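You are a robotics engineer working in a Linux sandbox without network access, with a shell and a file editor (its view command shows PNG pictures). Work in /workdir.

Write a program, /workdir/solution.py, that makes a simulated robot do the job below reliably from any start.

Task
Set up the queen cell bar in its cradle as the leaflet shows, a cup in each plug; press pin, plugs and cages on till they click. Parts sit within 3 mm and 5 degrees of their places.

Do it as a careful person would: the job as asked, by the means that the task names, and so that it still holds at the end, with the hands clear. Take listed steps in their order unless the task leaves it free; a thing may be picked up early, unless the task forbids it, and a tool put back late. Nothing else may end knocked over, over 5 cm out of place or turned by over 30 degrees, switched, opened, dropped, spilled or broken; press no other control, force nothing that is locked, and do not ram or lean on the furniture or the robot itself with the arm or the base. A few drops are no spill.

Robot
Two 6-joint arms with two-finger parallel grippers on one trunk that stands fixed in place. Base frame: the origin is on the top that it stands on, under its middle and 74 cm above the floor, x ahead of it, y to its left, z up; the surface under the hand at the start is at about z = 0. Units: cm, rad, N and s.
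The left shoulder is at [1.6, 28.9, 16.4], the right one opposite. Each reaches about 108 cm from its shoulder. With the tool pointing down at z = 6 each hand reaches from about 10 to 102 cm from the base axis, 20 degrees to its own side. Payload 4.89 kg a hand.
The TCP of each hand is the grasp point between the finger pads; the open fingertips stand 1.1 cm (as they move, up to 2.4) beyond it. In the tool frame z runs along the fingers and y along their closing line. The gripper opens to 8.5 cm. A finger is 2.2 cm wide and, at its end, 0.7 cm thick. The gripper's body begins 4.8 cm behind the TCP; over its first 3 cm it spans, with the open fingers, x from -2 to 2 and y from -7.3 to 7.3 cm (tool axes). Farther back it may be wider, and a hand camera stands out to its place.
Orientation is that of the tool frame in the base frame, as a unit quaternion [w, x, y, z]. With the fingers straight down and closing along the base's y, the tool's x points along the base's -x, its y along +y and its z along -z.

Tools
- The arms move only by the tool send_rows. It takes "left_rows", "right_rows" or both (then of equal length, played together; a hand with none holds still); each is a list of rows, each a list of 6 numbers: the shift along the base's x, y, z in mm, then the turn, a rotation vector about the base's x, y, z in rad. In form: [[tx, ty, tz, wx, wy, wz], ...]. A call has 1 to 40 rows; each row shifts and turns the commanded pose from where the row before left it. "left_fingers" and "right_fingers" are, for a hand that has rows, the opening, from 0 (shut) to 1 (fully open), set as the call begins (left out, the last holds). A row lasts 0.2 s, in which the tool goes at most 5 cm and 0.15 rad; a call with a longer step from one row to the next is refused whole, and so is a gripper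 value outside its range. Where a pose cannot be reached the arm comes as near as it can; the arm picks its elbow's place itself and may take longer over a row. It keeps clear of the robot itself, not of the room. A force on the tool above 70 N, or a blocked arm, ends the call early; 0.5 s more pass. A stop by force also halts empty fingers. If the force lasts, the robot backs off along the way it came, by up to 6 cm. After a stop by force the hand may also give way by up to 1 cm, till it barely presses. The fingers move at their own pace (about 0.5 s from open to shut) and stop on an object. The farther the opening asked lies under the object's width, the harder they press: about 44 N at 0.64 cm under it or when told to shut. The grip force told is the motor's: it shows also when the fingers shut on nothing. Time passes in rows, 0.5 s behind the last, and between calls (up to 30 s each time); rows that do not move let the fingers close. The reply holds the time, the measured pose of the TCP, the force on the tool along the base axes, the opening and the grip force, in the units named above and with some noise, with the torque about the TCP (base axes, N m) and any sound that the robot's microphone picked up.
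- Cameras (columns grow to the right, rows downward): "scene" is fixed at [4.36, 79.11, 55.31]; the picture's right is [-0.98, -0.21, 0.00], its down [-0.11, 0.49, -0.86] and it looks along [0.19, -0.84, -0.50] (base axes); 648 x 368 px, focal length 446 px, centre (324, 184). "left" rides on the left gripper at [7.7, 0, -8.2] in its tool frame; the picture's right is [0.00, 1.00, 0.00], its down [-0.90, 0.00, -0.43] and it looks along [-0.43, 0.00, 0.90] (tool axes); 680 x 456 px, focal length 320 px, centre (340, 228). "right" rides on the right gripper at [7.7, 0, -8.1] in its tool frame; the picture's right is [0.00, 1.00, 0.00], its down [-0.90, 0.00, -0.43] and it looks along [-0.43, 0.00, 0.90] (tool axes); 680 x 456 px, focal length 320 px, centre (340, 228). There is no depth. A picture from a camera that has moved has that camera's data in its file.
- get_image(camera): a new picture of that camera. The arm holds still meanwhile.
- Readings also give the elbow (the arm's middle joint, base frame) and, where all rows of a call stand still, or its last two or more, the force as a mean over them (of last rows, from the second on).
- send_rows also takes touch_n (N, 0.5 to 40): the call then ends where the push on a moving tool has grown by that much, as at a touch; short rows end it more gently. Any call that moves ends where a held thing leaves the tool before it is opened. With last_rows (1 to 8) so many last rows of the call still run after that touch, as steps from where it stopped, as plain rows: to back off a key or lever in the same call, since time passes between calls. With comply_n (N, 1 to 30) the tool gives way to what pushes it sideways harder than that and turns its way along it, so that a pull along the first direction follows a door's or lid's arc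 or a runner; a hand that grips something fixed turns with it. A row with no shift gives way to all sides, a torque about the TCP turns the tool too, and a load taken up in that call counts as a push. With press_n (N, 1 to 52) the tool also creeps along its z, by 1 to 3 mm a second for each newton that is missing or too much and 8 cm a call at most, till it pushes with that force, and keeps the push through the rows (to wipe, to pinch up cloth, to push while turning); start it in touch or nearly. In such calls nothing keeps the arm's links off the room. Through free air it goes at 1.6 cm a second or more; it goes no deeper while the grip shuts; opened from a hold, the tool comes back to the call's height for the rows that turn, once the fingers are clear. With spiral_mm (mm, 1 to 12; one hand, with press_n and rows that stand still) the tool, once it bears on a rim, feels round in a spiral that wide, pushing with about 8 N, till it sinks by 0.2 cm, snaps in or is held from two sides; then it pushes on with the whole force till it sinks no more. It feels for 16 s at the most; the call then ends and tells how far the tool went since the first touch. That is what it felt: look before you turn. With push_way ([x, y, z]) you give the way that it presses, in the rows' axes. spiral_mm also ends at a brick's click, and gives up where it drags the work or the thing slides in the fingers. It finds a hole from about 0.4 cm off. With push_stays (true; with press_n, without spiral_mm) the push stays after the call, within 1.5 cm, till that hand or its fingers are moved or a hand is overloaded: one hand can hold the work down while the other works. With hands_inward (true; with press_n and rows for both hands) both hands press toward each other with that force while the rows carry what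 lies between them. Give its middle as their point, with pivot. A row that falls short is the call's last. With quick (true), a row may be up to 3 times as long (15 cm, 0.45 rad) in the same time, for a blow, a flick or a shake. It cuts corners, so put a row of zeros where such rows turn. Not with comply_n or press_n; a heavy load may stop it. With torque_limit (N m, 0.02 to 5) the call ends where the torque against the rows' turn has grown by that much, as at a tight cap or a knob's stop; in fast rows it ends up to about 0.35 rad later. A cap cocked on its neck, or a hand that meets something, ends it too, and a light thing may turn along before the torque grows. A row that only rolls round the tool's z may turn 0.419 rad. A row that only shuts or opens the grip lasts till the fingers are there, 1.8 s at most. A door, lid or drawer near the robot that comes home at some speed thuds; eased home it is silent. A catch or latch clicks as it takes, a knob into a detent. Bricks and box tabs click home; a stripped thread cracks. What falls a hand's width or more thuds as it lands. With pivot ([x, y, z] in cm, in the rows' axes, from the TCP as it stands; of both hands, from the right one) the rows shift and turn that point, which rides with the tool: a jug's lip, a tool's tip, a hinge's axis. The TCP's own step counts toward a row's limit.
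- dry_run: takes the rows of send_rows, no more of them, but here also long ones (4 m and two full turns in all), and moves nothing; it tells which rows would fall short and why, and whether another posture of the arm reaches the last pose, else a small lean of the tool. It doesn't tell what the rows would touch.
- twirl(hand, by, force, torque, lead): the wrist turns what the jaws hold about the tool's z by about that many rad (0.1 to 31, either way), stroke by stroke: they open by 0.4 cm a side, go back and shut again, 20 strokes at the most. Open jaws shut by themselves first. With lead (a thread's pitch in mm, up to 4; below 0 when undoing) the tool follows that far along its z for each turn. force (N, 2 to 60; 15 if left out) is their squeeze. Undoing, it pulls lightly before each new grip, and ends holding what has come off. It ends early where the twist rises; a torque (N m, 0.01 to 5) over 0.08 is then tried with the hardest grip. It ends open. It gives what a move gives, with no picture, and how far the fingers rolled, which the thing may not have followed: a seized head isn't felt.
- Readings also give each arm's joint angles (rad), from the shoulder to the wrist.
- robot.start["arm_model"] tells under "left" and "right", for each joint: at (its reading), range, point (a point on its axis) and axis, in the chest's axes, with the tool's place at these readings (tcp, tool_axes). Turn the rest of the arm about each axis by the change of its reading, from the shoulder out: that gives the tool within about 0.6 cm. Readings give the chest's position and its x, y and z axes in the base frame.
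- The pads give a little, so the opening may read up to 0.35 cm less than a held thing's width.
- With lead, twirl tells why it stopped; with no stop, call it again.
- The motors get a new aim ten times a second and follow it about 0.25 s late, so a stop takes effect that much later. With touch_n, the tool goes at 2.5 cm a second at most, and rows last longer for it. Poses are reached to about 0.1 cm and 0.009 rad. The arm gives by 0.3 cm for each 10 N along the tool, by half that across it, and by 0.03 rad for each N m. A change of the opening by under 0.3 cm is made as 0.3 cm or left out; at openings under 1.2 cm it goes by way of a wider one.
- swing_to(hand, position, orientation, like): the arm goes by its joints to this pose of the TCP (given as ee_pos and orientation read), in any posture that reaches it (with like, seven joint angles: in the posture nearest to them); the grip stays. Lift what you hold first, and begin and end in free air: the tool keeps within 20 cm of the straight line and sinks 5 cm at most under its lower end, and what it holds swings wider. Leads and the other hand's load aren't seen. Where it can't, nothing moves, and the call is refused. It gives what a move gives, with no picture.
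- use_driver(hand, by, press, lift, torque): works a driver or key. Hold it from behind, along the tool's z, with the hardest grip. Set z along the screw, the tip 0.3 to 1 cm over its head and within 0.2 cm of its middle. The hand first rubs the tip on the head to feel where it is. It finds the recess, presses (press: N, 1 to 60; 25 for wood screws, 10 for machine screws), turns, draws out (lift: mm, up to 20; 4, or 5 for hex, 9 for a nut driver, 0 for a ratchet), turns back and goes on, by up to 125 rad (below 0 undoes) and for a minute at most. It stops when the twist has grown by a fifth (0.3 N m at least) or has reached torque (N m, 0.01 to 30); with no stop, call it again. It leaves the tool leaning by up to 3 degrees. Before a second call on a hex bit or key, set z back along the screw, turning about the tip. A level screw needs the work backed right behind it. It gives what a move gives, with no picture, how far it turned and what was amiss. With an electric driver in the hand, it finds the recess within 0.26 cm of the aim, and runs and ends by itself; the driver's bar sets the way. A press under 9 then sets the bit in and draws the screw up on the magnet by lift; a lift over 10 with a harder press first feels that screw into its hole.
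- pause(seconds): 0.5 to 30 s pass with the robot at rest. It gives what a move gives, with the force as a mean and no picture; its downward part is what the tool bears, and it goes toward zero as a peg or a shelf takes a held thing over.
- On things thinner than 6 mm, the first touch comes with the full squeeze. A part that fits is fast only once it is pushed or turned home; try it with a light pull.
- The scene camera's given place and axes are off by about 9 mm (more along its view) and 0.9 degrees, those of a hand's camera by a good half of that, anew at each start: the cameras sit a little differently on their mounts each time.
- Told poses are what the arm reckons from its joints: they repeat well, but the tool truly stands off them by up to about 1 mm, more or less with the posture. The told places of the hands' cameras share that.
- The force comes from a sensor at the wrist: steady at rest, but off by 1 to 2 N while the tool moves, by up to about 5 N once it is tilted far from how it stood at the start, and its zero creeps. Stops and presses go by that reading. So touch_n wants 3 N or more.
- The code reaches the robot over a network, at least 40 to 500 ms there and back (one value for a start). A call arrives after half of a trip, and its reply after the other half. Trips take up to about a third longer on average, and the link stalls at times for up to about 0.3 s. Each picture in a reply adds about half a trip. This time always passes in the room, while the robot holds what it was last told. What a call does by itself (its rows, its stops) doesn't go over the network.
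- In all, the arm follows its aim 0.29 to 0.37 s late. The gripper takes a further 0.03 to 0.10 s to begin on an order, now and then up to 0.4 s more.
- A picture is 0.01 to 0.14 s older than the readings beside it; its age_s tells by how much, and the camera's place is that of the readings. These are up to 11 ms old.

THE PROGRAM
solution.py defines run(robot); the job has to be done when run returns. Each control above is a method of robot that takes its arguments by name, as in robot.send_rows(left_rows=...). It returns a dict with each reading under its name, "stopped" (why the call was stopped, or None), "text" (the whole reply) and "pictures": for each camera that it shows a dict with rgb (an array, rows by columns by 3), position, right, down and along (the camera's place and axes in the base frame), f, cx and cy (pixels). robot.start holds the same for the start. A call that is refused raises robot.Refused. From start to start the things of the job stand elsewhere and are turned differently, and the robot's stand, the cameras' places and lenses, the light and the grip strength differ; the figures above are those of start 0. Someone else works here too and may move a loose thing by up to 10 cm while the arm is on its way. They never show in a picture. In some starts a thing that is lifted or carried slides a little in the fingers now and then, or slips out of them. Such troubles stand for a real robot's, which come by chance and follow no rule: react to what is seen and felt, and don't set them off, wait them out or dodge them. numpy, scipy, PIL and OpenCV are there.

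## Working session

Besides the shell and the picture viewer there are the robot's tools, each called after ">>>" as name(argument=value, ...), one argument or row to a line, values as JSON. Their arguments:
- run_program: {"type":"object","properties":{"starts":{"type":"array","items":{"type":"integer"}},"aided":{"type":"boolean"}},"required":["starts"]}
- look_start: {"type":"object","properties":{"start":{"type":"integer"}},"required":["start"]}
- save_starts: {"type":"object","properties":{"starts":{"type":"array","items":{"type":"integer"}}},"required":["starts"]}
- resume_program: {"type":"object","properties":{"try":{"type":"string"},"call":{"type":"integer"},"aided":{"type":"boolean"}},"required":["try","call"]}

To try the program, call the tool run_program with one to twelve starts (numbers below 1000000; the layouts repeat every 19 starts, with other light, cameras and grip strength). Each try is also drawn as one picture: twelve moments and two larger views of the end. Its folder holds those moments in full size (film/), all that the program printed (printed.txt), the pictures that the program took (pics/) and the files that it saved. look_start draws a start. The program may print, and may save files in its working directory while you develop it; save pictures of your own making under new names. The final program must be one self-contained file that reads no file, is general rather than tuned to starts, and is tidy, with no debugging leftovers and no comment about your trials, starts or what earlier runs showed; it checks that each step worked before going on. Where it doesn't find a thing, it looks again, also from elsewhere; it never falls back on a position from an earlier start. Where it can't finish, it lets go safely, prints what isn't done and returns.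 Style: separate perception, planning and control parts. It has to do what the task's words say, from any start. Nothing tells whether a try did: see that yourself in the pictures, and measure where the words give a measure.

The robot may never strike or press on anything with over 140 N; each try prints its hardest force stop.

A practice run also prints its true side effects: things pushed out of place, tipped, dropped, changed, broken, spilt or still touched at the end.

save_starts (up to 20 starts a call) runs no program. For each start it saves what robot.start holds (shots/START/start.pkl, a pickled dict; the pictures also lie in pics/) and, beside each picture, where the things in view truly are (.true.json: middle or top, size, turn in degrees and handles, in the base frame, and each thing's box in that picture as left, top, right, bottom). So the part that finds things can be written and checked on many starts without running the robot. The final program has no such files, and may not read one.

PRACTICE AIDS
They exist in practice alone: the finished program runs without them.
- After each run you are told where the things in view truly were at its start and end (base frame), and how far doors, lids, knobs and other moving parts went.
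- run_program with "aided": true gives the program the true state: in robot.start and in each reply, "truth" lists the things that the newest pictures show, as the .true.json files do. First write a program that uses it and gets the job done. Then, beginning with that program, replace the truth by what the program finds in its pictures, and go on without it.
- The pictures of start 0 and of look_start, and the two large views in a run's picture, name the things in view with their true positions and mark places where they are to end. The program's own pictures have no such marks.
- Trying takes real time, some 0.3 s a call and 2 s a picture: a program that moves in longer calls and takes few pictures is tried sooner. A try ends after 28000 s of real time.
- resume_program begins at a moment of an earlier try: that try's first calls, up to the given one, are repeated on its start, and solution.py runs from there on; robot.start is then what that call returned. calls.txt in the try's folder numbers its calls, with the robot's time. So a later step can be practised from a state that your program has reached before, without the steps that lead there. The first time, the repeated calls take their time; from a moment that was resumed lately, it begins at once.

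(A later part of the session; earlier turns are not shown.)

```bash
cd /workdir && cat src/b_view.py src/c_find.py
```

```text
# =============================================================================
# Perception
# =============================================================================

class Camera:
    """What is learnt about a hand camera: how it sits, how high its arm truly stands, its colours."""

    def __init__(self):
        self.correction = Pose(np.zeros(3), np.eye(3))
        self.lift = np.zeros(3)
        self.table_tone = None


class View:
    """One picture, with its pixels sorted by colour."""

    def __init__(self, picture, camera, tool, opening, robot_spheres):
        axes = np.column_stack([picture["right"], picture["down"], picture["along"]])
        self.told = Pose(np.array(picture["position"], float), Rotation.from_matrix(axes).as_matrix())
        self.camera, self.tool, self.opening, self.robot_spheres = camera, tool, opening, robot_spheres
        self.focal, self.centre = picture["f"], np.array([picture["cx"], picture["cy"]]) - 0.5
        rgb = np.asarray(picture["rgb"], np.float32)
        self.size = rgb.shape[:2]
        self.lab = cv2.cvtColor(cv2.GaussianBlur(rgb, (0, 0), 0.6) / 255, cv2.COLOR_RGB2Lab) * np.float32([1, 1.5, 1])
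        self.colours = self.sort_colours(cv2.GaussianBlur(rgb, (0, 0), 0.8))
        self.robot_mask = None, None

    def sort_colours(self, rgb):
        """Colours are told by their ratios, measured against the table's."""
        log = np.log(rgb + 8)
        ratios = log[..., [0, 2]] - log[..., [1]]
        if self.camera.table_tone is None:
            lit = ratios[rgb[..., 1] > 0.8 * np.median(rgb[..., 1])]
            self.camera.table_tone = np.median(lit[lit[:, 0] < np.percentile(lit[:, 0], 10) + 0.08], axis=0)
        red, blue = np.moveaxis(ratios - self.camera.table_tone, 2, 0)
        self.blueness = blue
        table = (red < 0.15) & (np.abs(blue) < 0.27)
        light = rgb[..., 1] / (np.median(rgb[..., 1][table]) if table.any() else 100)
        orange = (blue < -0.55) & (red > 0.55)
        brown = (red + 0.5 * blue > 0.36) & (red > 0.38) & ~orange
        plain = ~table & ~orange & ~brown & (blue < 0.27)
        cream = plain & ((light > 0.85) | (light > 0.45) & (blue < -0.1))
        return {"table": table, "blue": blue >= 0.27, "orange": orange, "brown": brown,
                "cream": cream, "dark": plain & ~cream}

    @property
    def blocked(self):
        """Pixels that the fingers or the arms may cover."""
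        if self.robot_mask[0] is not self.camera.correction:
            self.robot_mask = self.camera.correction, self.draw_robot()
        return self.robot_mask[1]

    def draw_robot(self):
        mask = np.zeros(self.size, np.uint8)
        for solid in finger_solids(self.opening):
            self.fill(mask, self.tool.apply(solid))
        mask = cv2.dilate(mask, np.ones((9, 9), np.uint8))
        local = self.pose.inverse().apply(self.robot_spheres[:, :3])
        for centre, depth, radius in zip(self.robot_spheres[:, :3], local[:, 2], self.robot_spheres[:, 3]):
            if depth > radius + 1:
                self.fill(mask, centre + radius * BALL)
        return mask > 0

    @property
    def pose(self):
        return (self.told @ self.camera.correction).shifted(self.camera.lift)

    def project(self, points, pose=None):
        pose = pose or self.pose
        local = (points - pose.p) @ pose.R
        return self.focal * local[..., :2] / local[..., 2:].clip(0.3) + self.centre

    def on_level(self, pixels, z):
        """Where the rays of these pixels meet the level z."""
        flat = (np.asarray(pixels, float) - self.centre) / self.focal
        pose = self.pose
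        rays = np.concatenate([flat, np.ones(flat.shape[:-1] + (1,))], axis=-1) @ pose.R.T
        return pose.p + rays * (z - pose.p[2]) / np.minimum(rays[..., 2:], -1e-3)

    def scale_at(self, point):
        """Pixels per cm."""
        return self.focal / max(1.0, (point - self.pose.p) @ self.pose.axis)

    def detail_at(self, point):
        """Pixels per cm of table top, foreshortening included."""
        return self.scale_at(point) * unit(self.pose.p - point)[2]

    def inside(self, pixels, margin=2):
        return ((pixels > margin) & (pixels < np.array(self.size[::-1]) - 1 - margin)).all(-1)

    def read(self, mask, pixels):
        columns, rows = np.moveaxis(np.clip(np.rint(pixels), 0, np.array(self.size[::-1]) - 1).astype(int), -1, 0)
        return mask[rows, columns]

    def shows(self, points):
        pixels = self.project(points)
        return self.inside(pixels) & ~self.read(self.blocked, pixels)

    def fill(self, mask, solid):
        """Paints a convex solid, given by its corners, into a mask."""
        pose = self.pose
        depth = (solid - pose.p) @ pose.axis - 1.0
        front, back = solid[depth > 0], solid[depth <= 0]
        if not len(front):
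            return
        near, far = depth[depth > 0, None, None], depth[None, depth <= 0, None]
        cut = (front[:, None] + (back[None] - front[:, None]) * near / (near - far)).reshape(-1, 3)
        hull = cv2.convexHull(np.rint(8 * self.project(np.vstack([front, cut]))).astype(np.int32))
        cv2.fillConvexPoly(mask, hull, 1, shift=3)

    def silhouette(self, things, grown=0):
        mask = np.zeros(self.size, np.uint8)
        for thing in things:
            for solid in thing.shape.solids:
                self.fill(mask, thing.pose.apply(solid))
        return cv2.dilate(mask, np.ones((2 * grown + 1,) * 2, np.uint8)) > 0

    def sample(self, pixels):
        grid = pixels.reshape(len(pixels), -1, 2).astype(np.float32)
        values = cv2.remap(self.lab, grid, None, cv2.INTER_LINEAR, borderMode=cv2.BORDER_REPLICATE)
        return values.reshape(pixels.shape[:-1] + (3,))


def perpendicular(directions):
    return unit(directions)[..., ::-1] * (-1, 1)


class EdgeMatch:
    """The edges of a thing's model, each paired with the nearest strong edge in a picture."""

    def __init__(self, view, thing, reach, blocked, shift=0.0):
        self.view = view
        points, tangents = thing.shape.edges(thing.pose.inverse().apply(view.pose.p))
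        pixels = view.project(thing.pose.apply(points))
        normals = perpendicular(view.project(thing.pose.apply(points + 0.01 * tangents)) - pixels)
        pixels = pixels + shift
        self.expected = len(points)
        seen = view.inside(pixels, 3) & ~view.read(blocked, pixels)
        self.points, self.normals, pixels = points[seen], normals[seen], pixels[seen]
        self.offsets, self.strength = self.search(pixels, reach) if seen.any() else (np.zeros(0), np.zeros(0))
        self.found = pixels + self.offsets[:, None] * self.normals
        self.weights = (self.strength / 5).clip(0, 1) * (self.strength > 1.2)

    def search(self, pixels, reach):
        steps = np.arange(-reach - 1, reach + 1.01, 0.5)
        across = pixels[:, None] + steps[:, None] * self.normals[:, None]
        along = perpendicular(self.normals)[:, None]
        profile = sum(self.view.sample(across + k * along) for k in (-1, 0, 1)) / 3
        slope = np.linalg.norm(profile[:, 2:] - profile[:, :-2], axis=2)
        before, here, after = slope[:, :-2], slope[:, 1:-1], slope[:, 2:]
        merit = np.sqrt(here) * ((here >= before) & (here >= after)) * np.exp(-(steps[2:-2] / reach) ** 2)
        best = np.arange(len(pixels)), merit.argmax(1)
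        between = 0.25 * (before - after)[best] / np.minimum((before - 2 * here + after)[best], -1e-6)
        return steps[2:-2][best[1]] + between.clip(-0.5, 0.5), here[best] * (merit[best] > 0)

    def errors(self, pose, camera_pose=None):
        pixels = self.view.project(pose.apply(self.points), camera_pose)
        return ((pixels - self.found) * self.normals).sum(1) * self.weights

    @property
    def support(self):
        """For each edge point, from 0 to 1, how well the picture bears it out."""
        return self.weights * np.exp(-(self.offsets / 1.2) ** 2)


def improve(errors, x, prior, spread, scale):
    """One Gauss-Newton step in which errors well over the scale count little."""
    base = errors(x)
    slopes = np.column_stack([(errors(x + step) - base) / 1e-4 for step in 1e-4 * np.eye(len(x))])
    step = np.zeros(len(x))
    for _ in range(8):
        weighted = slopes.T / (1 + ((base + slopes @ step) / scale) ** 2)
        step = -np.linalg.solve(weighted @ slopes + np.diag(spread ** -2.0), weighted @ base + (x - prior) / spread ** 2)
    return x + step


def refine(views, shape, pose_of, start, spread, reaches, blocked=None):
    """Moves a model, by the parameters of pose_of, till its edges lie on the pictures' edges."""
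    x = np.array(start, float)
    blocked = blocked or [view.blocked for view in views]
    for reach in reaches:
        matches = [EdgeMatch(view, Thing(shape, pose_of(x)), reach, mask) for view, mask in zip(views, blocked)]

        def errors(y):
            pose = pose_of(y)
            return np.concatenate([match.errors(pose) for match in matches])

        x = improve(errors, x, start, np.array(spread, float), max(0.5, reach / 3))
    return x, [EdgeMatch(view, Thing(shape, pose_of(x)), 2, mask) for view, mask in zip(views, blocked)]


def disc(size):
    return cv2.getStructuringElement(cv2.MORPH_ELLIPSE, (int(size) // 2 * 2 + 1,) * 2)


def opened(mask, size):
    return cv2.morphologyEx(mask.astype(np.uint8), cv2.MORPH_OPEN, disc(size)) > 0


def closed(mask, size):
    return cv2.morphologyEx(mask.astype(np.uint8), cv2.MORPH_CLOSE, disc(size)) > 0


def grown(mask, size):
    return cv2.dilate(mask.astype(np.uint8), disc(size)) > 0


class TableMap:
    """A grid over the table top, for gathering what several pictures show of it."""

    PITCH = 0.4
    POINTS = np.stack(np.meshgrid(np.arange(-14, 90, PITCH), np.arange(-76, 76, PITCH), [0.0], indexing="ij"), -1)[:, :, 0]

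    @classmethod
    def share(cls, views, masks, z=0.0):
        """For each cell, in what share of the views that see it the mask is set."""
        hits, seen = 0, 0
        for view, mask in zip(views, masks):
            pixels = view.project(cls.POINTS + z * UP)
            shown = view.inside(pixels) & ~view.read(view.blocked, pixels)
            hits, seen = hits + (shown & view.read(mask, pixels)), seen + shown
        return hits / np.maximum(seen, 1)

    @classmethod
    def oblongs(cls, evidence, length, width, yaws, allowed=True):
        """Yields the merit and pose of oblongs that are full of evidence with none round them, best first."""
        steps = cls.PITCH * np.arange(-(half := int(np.hypot(length, width) / 2 / cls.PITCH) + 6), half + 1)
        merits = []
        for yaw in yaws:
            along = np.abs(steps[:, None] * np.cos(yaw) + steps * np.sin(yaw)) - length / 2
            across = np.abs(steps * np.cos(yaw) - steps[:, None] * np.sin(yaw)) - width / 2
            out = np.maximum(along, across)
            inner, border = (out < 0) & (out > -2), (out > 0) & (out < 1.6)
            kernel = inner / inner.sum() - border / border.sum()
            merits.append(cv2.filter2D(evidence.astype(np.float32), -1, kernel, borderType=cv2.BORDER_REPLICATE))
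        merit, turned = np.where(allowed, np.max(merits, axis=0), -1), np.argmax(merits, axis=0)
        while True:
            cell = np.unravel_index(merit.argmax(), merit.shape)
            yield merit[cell], level_pose(*cls.POINTS[cell], yaws[turned[cell]])
            merit[np.linalg.norm(cls.POINTS - cls.POINTS[cell], axis=2) < 3] = -1


def find_cradle(views):
    brown = TableMap.share(views, [view.colours["brown"] for view in views], 1.2)
    merit, pose = next(TableMap.oblongs(brown, 34.5, 8, np.radians(np.arange(0, 180, 2))))
    return pose if merit > 0.5 else None


def best_shift(view, thing, mask, reach):
    """The shift in pixels that lays a thing's silhouette best on a mask."""
    model = view.silhouette([thing])[reach:-reach, reach:-reach].astype(np.float32)
    evidence = np.where(view.blocked, 0, np.where(mask, 1, -1)).astype(np.float32)
    column, row = cv2.minMaxLoc(cv2.matchTemplate(evidence, model, cv2.TM_CCORR))[3]
    return np.array([column, row]) - reach


def calibrate(views, cradle):
    """Finds from several views of the cradle how their camera sits, and where the cradle is.

    Each view may also stand off a little by itself, as the arm's told poses do.
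    Returns the cradle's pose and the share of its edges that the pictures bear out.
    """
    camera = views[0].camera
    spread = np.r_[3, 3, 0.1, 0.02, [0.6] * 3, [0.012] * 3, [0.01] * 3 * len(views)]
    x = prior = np.r_[cradle.p[:2], cradle.yaw, np.zeros(len(spread) - 3)]

    def unpack(y):
        return level_pose(y[0], y[1], 0, y[2]), y[3] * UP, Pose(y[4:7], turn(y[7:10])), y[10:].reshape(-1, 3)

    def errors(y):
        pose, lift, correction, offsets = unpack(y)
        return np.concatenate([match.errors(pose, (match.view.told @ correction).shifted(lift + offset))
                               for match, offset in zip(matches, offsets)])

    pose, camera.lift, camera.correction, offsets = unpack(x)
    for reach, scale, by_colour in [(7, 30, True), (6, 3, True), (5, 1.5, True), (4, 1, False)] + [(2.5, 0.5, False)] * 3:
        matches = []
        for view, offset in zip(views, offsets):
            thing = Thing(CRADLE, pose.shifted(-offset))
            shift = best_shift(view, thing, view.colours["brown"], 50) if by_colour else 0.0
            matches.append(EdgeMatch(view, thing, reach, view.blocked, shift))
        x = improve(errors, x, prior, spread, scale)
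        pose, camera.lift, camera.correction, offsets = unpack(x)
    return pose, np.concatenate([match.support for match in matches]).mean()


def find_leaflet(views):
    free = TableMap.share(views, [view.colours["table"] for view in views]) > 0
    x, y, _ = np.moveaxis(TableMap.POINTS, 2, 0)
    merit, pose = next(TableMap.oblongs(~free, 42, 19.3, np.radians(np.arange(66, 115, 1.5)),
                                        (x > 45) & (x < 75) & (np.abs(y) < 42)))
    return Thing(LEAFLET, pose) if merit > 0.3 else None


def fit_bar(views, pose, level, reaches=(5, 4, 3, 2, 2), blocked=None):
    """The bar lying level near this pose, and how well the pictures bear it out."""
    def pose_of(x):
        return level_pose(x[0], x[1], level, x[2])

    x, matches = refine(views, BAR, pose_of, [*pose.p[:2], pose.yaw], [1, 1, 0.1], reaches, blocked)
    support = np.concatenate([match.support for match in matches])
    on_rings = np.concatenate([match.points[:, 2] > 1.5 for match in matches])
    quality = min(support[on_rings].mean(), support.mean()) if on_rings.sum() > 20 else 0.0
    return Thing(BAR, pose_of(x), views[0].detail_at(pose.p)), quality


def find_bar(views):
    wood = TableMap.share(views, [view.colours["cream"] | view.colours["brown"] for view in views], 0.9)
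    places = TableMap.oblongs(wood, 29.2, 2.7, np.radians(np.arange(0, 180, 1.5)))
    for merit, pose in itertools.islice(places, 8):
        if merit > 0.4:
            fits = [fit_bar(views, pose.shifted(along * pose.R[:, 0]), 0.0) for along in (-1.4, -0.7, 0, 0.7, 1.4)]
            bar, quality = max(fits, key=lambda fit: fit[1])
            if quality > 0.5:
                return bar
    return None


DIRECTIONS = np.array([heading(a)[:2] for a in np.arange(24) * np.pi / 12])


def part_masks(view, shape):
    """Yields masks in which such a part may stand out, ever stricter so as to part it from neighbours."""
    colours, blue = view.colours, view.blueness
    if shape is PIN:
        yield colours["blue"]
        yield blue > 0.18
    elif shape is PLUG:
        for limit in (-1, -0.22, -0.18, -0.14):
            yield opened(colours["cream"] & (blue > limit), 3)
    elif shape is CUP:
        yield ~colours["table"] & ~opened(colours["cream"], 3) & ~colours["blue"] | colours["brown"]
        yield closed(colours["brown"], 5)
    else:
        yield opened(closed(~colours["table"], 5), 5)
        for limit in (-0.3, -0.42, -0.55, -0.75):
            yield opened(closed(~colours["table"] & (blue < limit), 7), 5)


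def patches(view, shape, mask, ignored):
    """Yields the pixels of each whole patch of the mask that has this part's size and colour."""
    count, labels, stats, centres = cv2.connectedComponentsWithStats((mask & ~ignored).astype(np.uint8))
    for i in range(1, count):
        left, top, width, height, area = stats[i]
        scale = view.scale_at(view.on_level(centres[i], shape.radius))
        if scale < 4.5 or not 1.4 * shape.radius ** 2 < area / scale ** 2 < 4.5 * shape.radius * shape.length:
            continue
        if not view.inside(np.array([(left, top), (left + width, top + height)]), 3).all():
            continue
        window = np.s_[top - 4:top + height + 4, left - 4:left + width + 4]
        patch = labels[window] == i
        ring = grown(patch, 9) & ~grown(patch, 5)
        least_share = {CAGE: 0.08, CUP: 0.15}.get(shape, 0.5)
        if (view.colours[shape.colour][window][patch].mean() > least_share
                and view.colours["table"][window][ring].mean() > 0.4
                and not view.blocked[window][grown(patch, 3)].any()):
            yield np.argwhere(patch)[:, ::-1] + (left - 4, top - 4)


def outline_guesses(view, shape, pixels):
    """The resting poses whose outlines are most like the patch's, as (misfit in cm, stance, x, y, yaw)."""
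    reach = (pixels @ DIRECTIONS.T).max(0)
    centre = 2 * (reach @ DIRECTIONS) / len(DIRECTIONS)
    hull = np.vstack(shape.solids)
    guesses = {}
    for stance in shape.stances:
        height = shape.resting(stance, 0, 0).apply(shape.middle)[2]
        first = view.on_level(centre, height)
        scale = view.scale_at(first)
        for yaw in np.arange(36) * np.pi / 18 if stance == LYING else [0.0]:
            gaps = reach - (view.project(shape.resting(stance, *first[:2], yaw).apply(hull)) @ DIRECTIONS.T).max(0)
            shift = 2 * (gaps @ DIRECTIONS) / len(DIRECTIONS)
            gaps = gaps - DIRECTIONS @ shift
            misfit = np.sqrt(np.mean((gaps - np.clip(gaps.mean(), -1, 1)) ** 2)) / scale
            guesses.setdefault(stance, []).append((misfit, stance, *view.on_level(centre + shift, height)[:2], yaw))
    best = [min(options) for options in guesses.values()]
    lying = min(guesses[LYING])
    return best + [min(guess for guess in guesses[LYING] if abs(wrap(guess[4] - lying[4])) > 2.6)]


def lattice_contrast(view, thing):
    """Above zero if a cage's plain band lies at the end where this pose has it."""
    eye = thing.pose.inverse().apply(view.pose.p)
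    around = np.arctan2(eye[1], eye[0]) + np.linspace(-0.75, 0.75, 21)
    ring = 1.45 * np.array([heading(a) for a in around])
    roughness = []
    for heights in (np.linspace(0.55, 1.05, 5), CAGE.length - np.linspace(0.55, 1.05, 5)):
        values = view.sample(view.project(thing.pose.apply(ring + heights[:, None, None] * UP)))
        roughness.append(np.linalg.norm(values[:, 4:] + values[:, :-4] - 2 * values[:, 2:-2], axis=2).mean())
    return np.log((roughness[1] + 0.5) / (roughness[0] + 0.5))


def fit_resting(view, shape, stance, x, y, yaw, blocked, reaches=(3, 2, 2)):
    """A round part resting near this place, and the match of its edges."""
    def pose_of(v):
        return shape.resting(stance, *v)

    v, (match,) = refine([view], shape, pose_of, [x, y, yaw], [0.5, 0.5, 0.3], reaches, [blocked])
    return Thing(shape, pose_of(v), view.detail_at(pose_of(v).p)), match


def explain(view, shape, pixels, ignored):
    """The resting part that best explains a patch, or None."""
    guesses = outline_guesses(view, shape, pixels)
    scale = view.scale_at(np.r_[guesses[0][2:4], shape.radius])
    allowed = 0.05 * shape.radius + 0.02 * shape.length + 0.5 / scale
    best, best_merit = None, -0.2
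    for misfit, stance, x, y, yaw in guesses:
        if misfit > allowed:
            continue
        thing, match = fit_resting(view, shape, stance, x, y, yaw, ignored)
        usual = stance == shape.stances[0]
        merit = (match.support - 0.4).sum() / len(shape.rims[0][0]) / 4 - misfit / allowed + usual * (0.2 + 4 / scale) + 0.2
        if shape is CAGE and stance == LYING:
            merit += lattice_contrast(view, thing)
        if len(match.points) > (0.7 if usual else 0.8) * match.expected and match.support.mean() > 0.4 and merit > best_merit:
            best, best_merit = thing, merit
    return best


def find_parts(view, ignored):
    """The round parts that lie free on the table in one picture."""
    found, taken = [], np.zeros(view.size, bool)
    for shape in (CAGE, PIN, PLUG, CUP):
        for mask in part_masks(view, shape):
            for pixels in patches(view, shape, mask, ignored):
                thing = view.read(taken, pixels).mean() < 0.5 and explain(view, shape, pixels, ignored)
                if thing:
                    found.append(thing)
                    taken |= view.silhouette([thing], 1)
    return found
```

```bash
cd /workdir && cat src/c_world.py src/d_kin.py src/e_plan.py
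```

```text
LOCKED = 1e-4


@dataclass(eq=False)
class Sighting:
    """A thing fitted to a picture: how far it moved from the guess, and how well its edges agree."""

    thing: Thing
    offset: np.ndarray
    support: float
    shown: float

    @property
    def is_home(self):
        """Whether no end of it stands clearly higher than the guess."""
        return self.offset[2] + np.abs(self.thing.shape.cloud[:, 0]).max() * abs(self.offset[4]) < 0.35


def locate(view, thing, frame, spread, starts, blocked, doubt=0.0):
    """Fits a thing that may have shifted along, and turned about, the axes of a frame.

    spread tells how freely it moves in each of the six ways; the search begins at the best of the starts.
    """
    local = frame.inverse() @ thing.pose

    def pose_of(x):
        return frame @ Pose(x[:3], turn(x[3:])) @ local

    def promise(x):
        match = EdgeMatch(view, Thing(thing.shape, pose_of(x)), 4, blocked)
        return (match.weights * np.exp(-(match.offsets / 3) ** 2)).sum() / (len(match.points) + 10)

    def merit(sighting):
        moved = np.linalg.norm(sighting.offset * (1, 1, 1, 2, 2, 2))
        return sighting.support - 0.04 * moved - doubt * min(1.0, moved / 0.5)

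    sightings = []
    for start in [np.zeros(6)] + sorted(np.array(starts, float), key=promise)[-5:]:
        x, (match,) = refine([view], thing.shape, pose_of, start, spread, (4, 3, 2, 2), [blocked])
        fitted = Thing(thing.shape, pose_of(x), view.detail_at(thing.middle))
        sightings.append(Sighting(fitted, x, match.support.sum() / (len(match.points) + 5),
                                  len(match.points) / match.expected))
    return max(sightings, key=merit)


def offsets(x=(0,), y=(0,), z=(0,), roll=(0,), pitch=(0,), yaw=(0,)):
    return list(itertools.product(x, y, z, roll, pitch, yaw))


def locate_resting(view, thing, blocked):
    """A thing that rests at about its known place."""
    steps = (-0.5, -0.25, 0, 0.25, 0.5)
    turns = LOCKED if thing.shape is not BAR and thing.stance != LYING else 0.2
    return locate(view, thing, level_pose(*thing.middle), [0.5, 0.5, LOCKED, LOCKED, LOCKED, turns],
                  offsets(x=steps, y=steps), blocked)


def locate_held(view, thing):
    """A thing between the pads: it can only have slid along them or turned about their closing line."""
    pads = view.tool @ level_pose(0, 0, fingertip(view.opening) - 0.6)
    steps = np.linspace(-1.2, 1.2, 9)
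    pitches = (-0.06, 0, 0.06) if thing.shape is BAR else (-0.3, -0.15, 0, 0.15, 0.3)
    return locate(view, thing, pads, [0.1, 0.02, 0.1, 0.002, 0.05, 0.002],
                  offsets(x=steps, z=steps, pitch=pitches), np.zeros(view.size, bool), doubt=0.2)


def locate_seated(view, thing, blocked):
    """A thing in its seat, or perched on it."""
    if thing.shape is BAR:
        spread, pitches = [0.05, 0.05, 0.1, 0.002, 0.02, 0.01], (-0.028, 0, 0.028)
    else:
        spread, pitches = [0.015, 0.015, 0.2, 0.01, 0.01, LOCKED], (0,)
    return locate(view, thing, thing.pose, spread, offsets(z=np.arange(0.2, 1.1, 0.2), pitch=pitches), blocked)


class Bench:
    """What the pictures have shown of the table and the things on it."""

    LOW_CLUTTER, TALL_CLUTTER = 1.9, 27.0

    def __init__(self, cradle, leaflet):
        self.cradle = cradle
        self.fixed = [Thing(CRADLE, cradle)] + ([leaflet] if leaflet else [])
        self.loose, self.seated = [], []
        self.bare = np.zeros(TableMap.POINTS.shape[:2], bool)
        self.covered = self.bare.copy()

    @staticmethod
    def places(shape):
        return (0,) if shape in (BAR, PIN) else BAR.RINGS

    def is_taken(self, shape, seat):
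        return any(thing.shape is shape and np.linalg.norm(thing.pose.p - seat.p) < 2 for thing in self.seated)

    def open_seats(self, shape):
        seats = [self.cradle @ level_pose(x, 0, RAIL_TOP + shape.home) for x in self.places(shape)]
        return [seat for seat in seats if not self.is_taken(shape, seat)]

    def loose_ones(self, shape):
        return [thing for thing in self.loose if thing.shape is shape]

    def hidden(self, view, held=()):
        return view.blocked | view.silhouette([*self.fixed, *self.seated, *held], 2)

    def take_in(self, view, held=()):
        """Brings the loose things and the map of the table up to date with a picture."""
        hidden = self.hidden(view, held)
        self.loose = [thing for thing in self.loose if not self.is_gone(view, thing, hidden)]
        for thing in find_parts(view, hidden):
            self.note(self.likeliest(view, thing, hidden))
        pixels = view.project(TableMap.POINTS)
        shown = view.inside(pixels) & ~view.read(hidden, pixels)
        shown &= unit(view.pose.p - TableMap.POINTS)[..., 2] > 0.5
        table = view.read(opened(view.colours["table"], 3), pixels)
        self.bare |= shown & table
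        self.covered |= shown & ~table & ~view.read(view.silhouette(self.loose, 3), pixels)

    @staticmethod
    def is_gone(view, thing, hidden):
        if view.detail_at(thing.middle) < 4.5 or view.shows(thing.cloud).mean() < 0.3:
            return False
        outline = view.silhouette([thing])
        place = outline & ~hidden
        return place.sum() > 0.5 * outline.sum() and opened(view.colours["table"], 3)[place].mean() > 0.7

    def likeliest(self, view, thing, hidden):
        """A new find, unless the pose known from earlier pictures explains this one about as well."""
        known = [locate_resting(view, old, hidden) for old in self.loose_ones(thing.shape)
                 if old.overlaps(thing) and old.detail > 0]
        if known and known[0].support > locate_resting(view, thing, hidden).support - 0.06:
            return known[0].thing
        return thing

    def note(self, thing):
        """Enters a sighting, unless a closer one of the same place stands."""
        rivals = [old for old in self.loose if old.overlaps(thing)]
        for old in rivals:
            has_moved = old.shape is thing.shape and np.linalg.norm(old.middle - thing.middle) > 0.8
            if old.detail > 1.3 * thing.detail and not has_moved:
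                return
        if thing.detail > 3.5:
            self.loose = [old for old in self.loose if old not in rivals] + [thing]
        if not rivals:
            for x, y, _, radius in thing.spheres:
                self.covered &= np.hypot(TableMap.POINTS[..., 0] - x, TableMap.POINTS[..., 1] - y) > radius + 0.8

    def table_cells(self):
        """The oblong of cells that the table fills."""
        rows, columns = (np.flatnonzero(self.bare.sum(axis) > 12) for axis in (1, 0))
        return np.s_[rows[0]:rows[-1] + 1, columns[0]:columns[-1] + 1]

    def clutter(self):
        """Points on whatever else stands on the table, and on the wall behind it; wide things count as tall."""
        cells = self.table_cells()
        points = TableMap.POINTS[cells]
        mask = cv2.morphologyEx((self.covered & ~self.bare)[cells].astype(np.uint8), cv2.MORPH_OPEN,
                                np.ones((2, 2), np.uint8), anchor=(0, 0)) > 0
        mask = (self.covered & ~self.bare)[cells] & grown(mask, 3)
        wide = opened(np.pad(mask, 1), 7 / TableMap.PITCH)[1:-1, 1:-1]
        layers = [points[mask] + z * UP for z in np.linspace(0.3, self.LOW_CLUTTER, 4)]
        layers += [points[::3, ::3][wide[::3, ::3]] + z * UP for z in np.linspace(3, self.TALL_CLUTTER, 17)]
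        layers += [points[-1, ::3] + z * UP for z in np.arange(0, 70, 1.5)]
        return np.vstack(layers)

    def obstacles(self, without=None):
        things = [thing for thing in self.fixed + self.seated + self.loose if thing is not without]
        return np.vstack([thing.cloud for thing in things] + [self.clutter()])


# =============================================================================
# Planning
# =============================================================================

class Kinematics:
    """Closed-form model of one arm, elbow up.  The left arm mirrors the right one."""

    UPPER, FORE, OFFSET, WRIST, TOOL = 42.5, 39.22, 13.4, 10.0, 24.2

    def __init__(self, model, chest):
        base = np.add(model["point"][0], chest)
        self.base = base
        self.mirror = np.array([1.0, -np.sign(base[1]), 1.0])
        limits = np.delete(np.array(model["range"]), 2, axis=0)
        self.low, self.high = limits[:, 0] + 0.06, limits[:, 1] - 0.06
        self.low[2] = 0.3

    def solve(self, p, R):
        """Joint angles for rows of poses, whether they exist, and the arm's spheres by link."""
        base = self.base * self.mirror
        x, z = R[:, :, 0] * self.mirror, R[:, :, 2] * self.mirror
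        centre = p * self.mirror - self.TOOL * z
        d = centre - base
        radius = np.hypot(d[:, 0], d[:, 1])
        q1 = np.arctan2(d[:, 1], d[:, 0]) - np.arcsin(np.minimum(self.OFFSET / radius, 1))
        out = np.column_stack([np.cos(q1), np.sin(q1), 0 * q1])
        side = np.cross(UP, out)
        link = unit(np.cross(z, side))
        wrist = centre - self.WRIST * link - self.OFFSET * side
        ahead, height = ((wrist - base) * out).sum(1), wrist[:, 2] - base[2]
        bend = (ahead ** 2 + height ** 2 - self.UPPER ** 2 - self.FORE ** 2) / (2 * self.UPPER * self.FORE)
        q3 = np.arccos(np.clip(bend, -1, 1))
        q2 = np.arctan2(ahead, height) - np.arctan2(self.FORE * np.sin(q3), self.UPPER + self.FORE * np.cos(q3))
        q4 = q2 + q3 + np.arctan2(link[:, 2], (link * out).sum(1))
        q5 = np.arccos(np.clip((z * side).sum(1), -1, 1))
        q6 = np.arctan2((np.cross(x, link) * z).sum(1), -(link * x).sum(1))
        q = np.column_stack([q1, q2, q3, q4, q5, q6])
        exists = (radius > self.OFFSET + 2) & (np.abs(bend) < 1) & (np.sin(q5) > 0.25)
        exists &= ((q > self.low) & (q < self.high)).all(1)
        elbow = base + self.UPPER * (np.sin(q2)[:, None] * out + np.cos(q2)[:, None] * UP)
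        root = base + 0 * out

        def capsule(a, b, size, count):
            points = np.linspace(a, b, count, axis=1) * self.mirror
            return np.concatenate([points, np.full(points.shape[:2] + (1,), size)], axis=2)

        links = {
            "column": capsule(root - 14 * UP, root, 7.6, 3),
            "shoulder": capsule(root + 4 * side, root + 15.5 * side, 6.4, 4),
            "upper": capsule(root + 13.8 * side, elbow + 13.8 * side, 5.3, 11),
            "elbow": capsule(elbow + 15.5 * side, elbow + 0.7 * side, 6.4, 4),
            "fore": capsule(elbow + 0.7 * side, wrist + 0.7 * side, 4.6, 12),
            "wrist": np.concatenate([capsule(wrist - side, wrist + 13.4 * side, 4.6, 5),
                                     capsule(centre - 7 * link, centre + link, 4.4, 3),
                                     capsule(centre - 2.5 * z, centre + 8 * z, 4.4, 4)], axis=1),
            "cuff": capsule(wrist + 0.7 * side, wrist + 0.7 * side, 7.2, 1),
        }
        return q, exists, links

    def spheres(self, pose, opening):
        """The whole arm with its hand at one pose."""
        p, R = stacked([pose])
        hand = carried(np.vstack(hand_spheres(opening)), p, R)
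        return np.concatenate([*self.solve(p, R)[2].values(), hand], axis=1)[0]

    def pose_at(self, q1, q2, q3):
        """The tool's pose, pointing down, at these angles of the first three joints."""
        out = heading(q1)
        ahead = self.UPPER * np.sin(q2) + self.FORE * np.sin(q2 + q3) + self.WRIST
        height = self.UPPER * np.cos(q2) + self.FORE * np.cos(q2 + q3) - self.TOOL
        p = self.base + (ahead * out + self.OFFSET * np.cross(UP, out) + height * UP) * self.mirror
        return Pose(p, tool_axes(q1 * self.mirror[1]))


def gap_between(a, b):
    """Least distance, for each pose, between spheres a (poses, n, 4) and b (poses or 1, m, 4)."""
    u, v = a[..., :3], b[..., :3]
    square = (u ** 2).sum(2)[:, :, None] + (v ** 2).sum(2)[:, None] - 2 * u @ v.transpose(0, 2, 1)
    return (np.sqrt(square.clip(0)) - a[:, :, None, 3] - b[:, None, :, 3]).min((1, 2))


def carried(spheres, p, R):
    """Spheres of the tool frame in the base frame, for rows of poses."""
    centres = np.einsum("nij,mj->nmi", R, spheres[:, :3]) + p[:, None]
    return np.concatenate([centres, np.broadcast_to(spheres[:, 3:], centres.shape[:2] + (1,))], axis=2)


def coordinates(pose):
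    """A tool pose as x, y, z, yaw, tilt, roll; paths are straight lines in these."""
    return np.r_[pose.p, tool_angles(pose.R)]


def poses_along(rows):
    return rows[:, :3], Rotation.from_euler("ZYX", rows[:, 3:]).as_matrix() @ TOOL_DOWN


def divided(a, b, shift, angle):
    """Even steps from a to b, both included, none longer than this shift and angle."""
    count = max(np.linalg.norm(b[:3] - a[:3]) / shift, np.linalg.norm(b[3:] - a[3:]) / angle)
    return np.linspace(a, b, int(count) + 2)


class Clearance:
    """Tells how much room one arm has among the obstacles and beside the other arm."""

    MAST = np.array([(-0.15 * z, 0, z, 6.0) for z in range(2, 70, 4)])
    FAR = 1.6

    def __init__(self, arm, other_spheres, obstacles):
        self.arm = arm
        self.others = np.vstack([other_spheres, self.MAST])[None]
        self.tree = cKDTree(obstacles, leafsize=32, balanced_tree=False)

    def from_things(self, spheres, margin, over_table=0.0):
        distance = self.tree.query(spheres[..., :3], distance_upper_bound=spheres[..., 3].max() + margin + self.FAR)[0]
        return (np.minimum(distance, spheres[..., 2] + over_table) - spheres[..., 3]).min(1) - margin

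    def measure(self, p, R, opening, load=None):
        """For rows of poses: spare room to the things, spare room to the robot, joint angles."""
        q, exists, links = self.arm.solve(p, R)
        room, body = np.full(len(p), -np.inf), np.full(len(p), -np.inf)
        if not exists.any():
            return room, body, q
        p, R, links = p[exists], R[exists], {name: spheres[exists] for name, spheres in links.items()}

        def joined(*names):
            return np.concatenate([links[name] for name in names], axis=1)

        pads, hand = (carried(spheres, p, R) for spheres in hand_spheres(opening))
        spare = [self.from_things(pads, 0.2, 1.1), self.from_things(hand[:, hand[0, :, 3] < 3], 0.6),
                 self.from_things(hand[:, hand[0, :, 3] >= 3], 0.6),
                 self.from_things(joined("wrist", "fore"), 2.0), self.from_things(links["cuff"], 2.0)]
        hand = np.concatenate([hand, pads[:, ::6]], axis=1)
        if load is not None:
            load = carried(load, p, R)
            spare.append(self.from_things(load, 0.0))
            hand = np.concatenate([hand, load], axis=1)
        moving = np.concatenate([hand, joined("wrist", "fore", "elbow", "upper")], axis=1)
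        gaps = [gap_between(hand, joined("column", "shoulder", "upper")) - 2.5,
                gap_between(hand, links["fore"]) - 2.0,
                gap_between(links["wrist"], joined("column", "shoulder")) - 3.0,
                gap_between(moving, self.others) - 2.5]
        room[exists], body[exists] = np.min(spare, axis=0).clip(max=self.FAR), np.min(gaps, axis=0)
        return room, body, q

    def along(self, poses, opening, load=None):
        """Least spare room, to the things and to the robot, over some poses."""
        room, body, _ = self.measure(*stacked(poses), opening, load)
        return room.min(), body.min()


class Router:
    """Finds a free way between two tool poses as a list of corners."""

    WANTED_ROOM = 1.2

    def __init__(self, clearance, opening, load=None):
        self.clearance, self.opening, self.load = clearance, opening, load

    def routes(self, start, goal):
        """Yields free routes, the plainest first."""
        room, body, q = self.clearance.measure(*stacked([start, goal]), self.opening, self.load)
        if not np.isfinite(body[1]):
            return
        a, b = coordinates(start), coordinates(goal)
        sign = self.clearance.arm.mirror[1]
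        expected = a[3] + sign * ((q[1, 0] - q[1, 5]) - (q[0, 0] - q[0, 5]))
        b[3] = expected + wrap(b[3] - expected)
        for route in self.candidates(a, b):
            if self.is_free(route, room, min(0.0, body.min() - 0.05)):
                yield route

    def candidates(self, a, b):
        def raised(corner, z, upright=False):
            return np.r_[corner[:2], max(z, corner[2]), corner[3], corner[4:] * (not upright)]

        yield [a, b]
        top = max(a[2], b[2])
        for z in top + np.array([0, 3, 7, 12, 20]):
            yield [a, raised(a, z), raised(b, z), b]
        for z in (max(top, 20), 36):
            yield [a, raised(a, z), raised(a, z, True), raised(b, z, True), raised(b, z), b]
        random = np.random.default_rng(0)
        base = self.clearance.arm.base

        def outward(corner):
            via = corner + np.r_[random.normal(0, 5, 3), random.normal(0, 0.3, 2), 0]
            via[:2] += random.uniform(0, 16) * unit(corner[:2] - base[:2])
            via[2] = np.clip(via[2] + random.uniform(0, 20), 12, 50)
            via[4:] *= random.uniform(0, 1)
            return via

        for attempt in range(120):
            vias = [outward(a), outward(b)]
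            if attempt % 3 == 0:
                vias = [vias[attempt // 3 % 2]]
            elif attempt % 3 == 1:
                vias.insert(1, outward(np.r_[40, base[1] / 2, 20, (a[3:] + b[3:]) / 2]))
            yield [a, raised(a, a[2] + attempt % 2 * 4), *vias, raised(b, b[2] + attempt % 2 * 4), b]

    def is_free(self, route, end_rooms, least_body):
        rows = np.vstack([divided(a, b, 1.5, 0.08) for a, b in zip(route, route[1:])])
        p, R = poses_along(rows)
        q, exists, _ = self.clearance.arm.solve(p, R)
        if not exists[1:].all() or np.abs(np.diff(q, axis=0)).max() > 0.5:
            return False
        steps = np.abs(np.diff(rows, axis=0)) @ [1, 1, 1, 10, 10, 10]
        way = np.r_[0, np.cumsum(steps)]
        wanted = np.minimum(np.minimum(end_rooms[0] + 0.1 * way, end_rooms[1] + 0.1 * (way[-1] - way)) - 0.1,
                            self.WANTED_ROOM)
        for some in (slice(3, None, 6), slice(1, None)):
            room, body, _ = self.clearance.measure(p[some], R[some], self.opening, self.load)
            if (room < wanted[some]).any() or (body < least_body).any():
                return False
        return True
```

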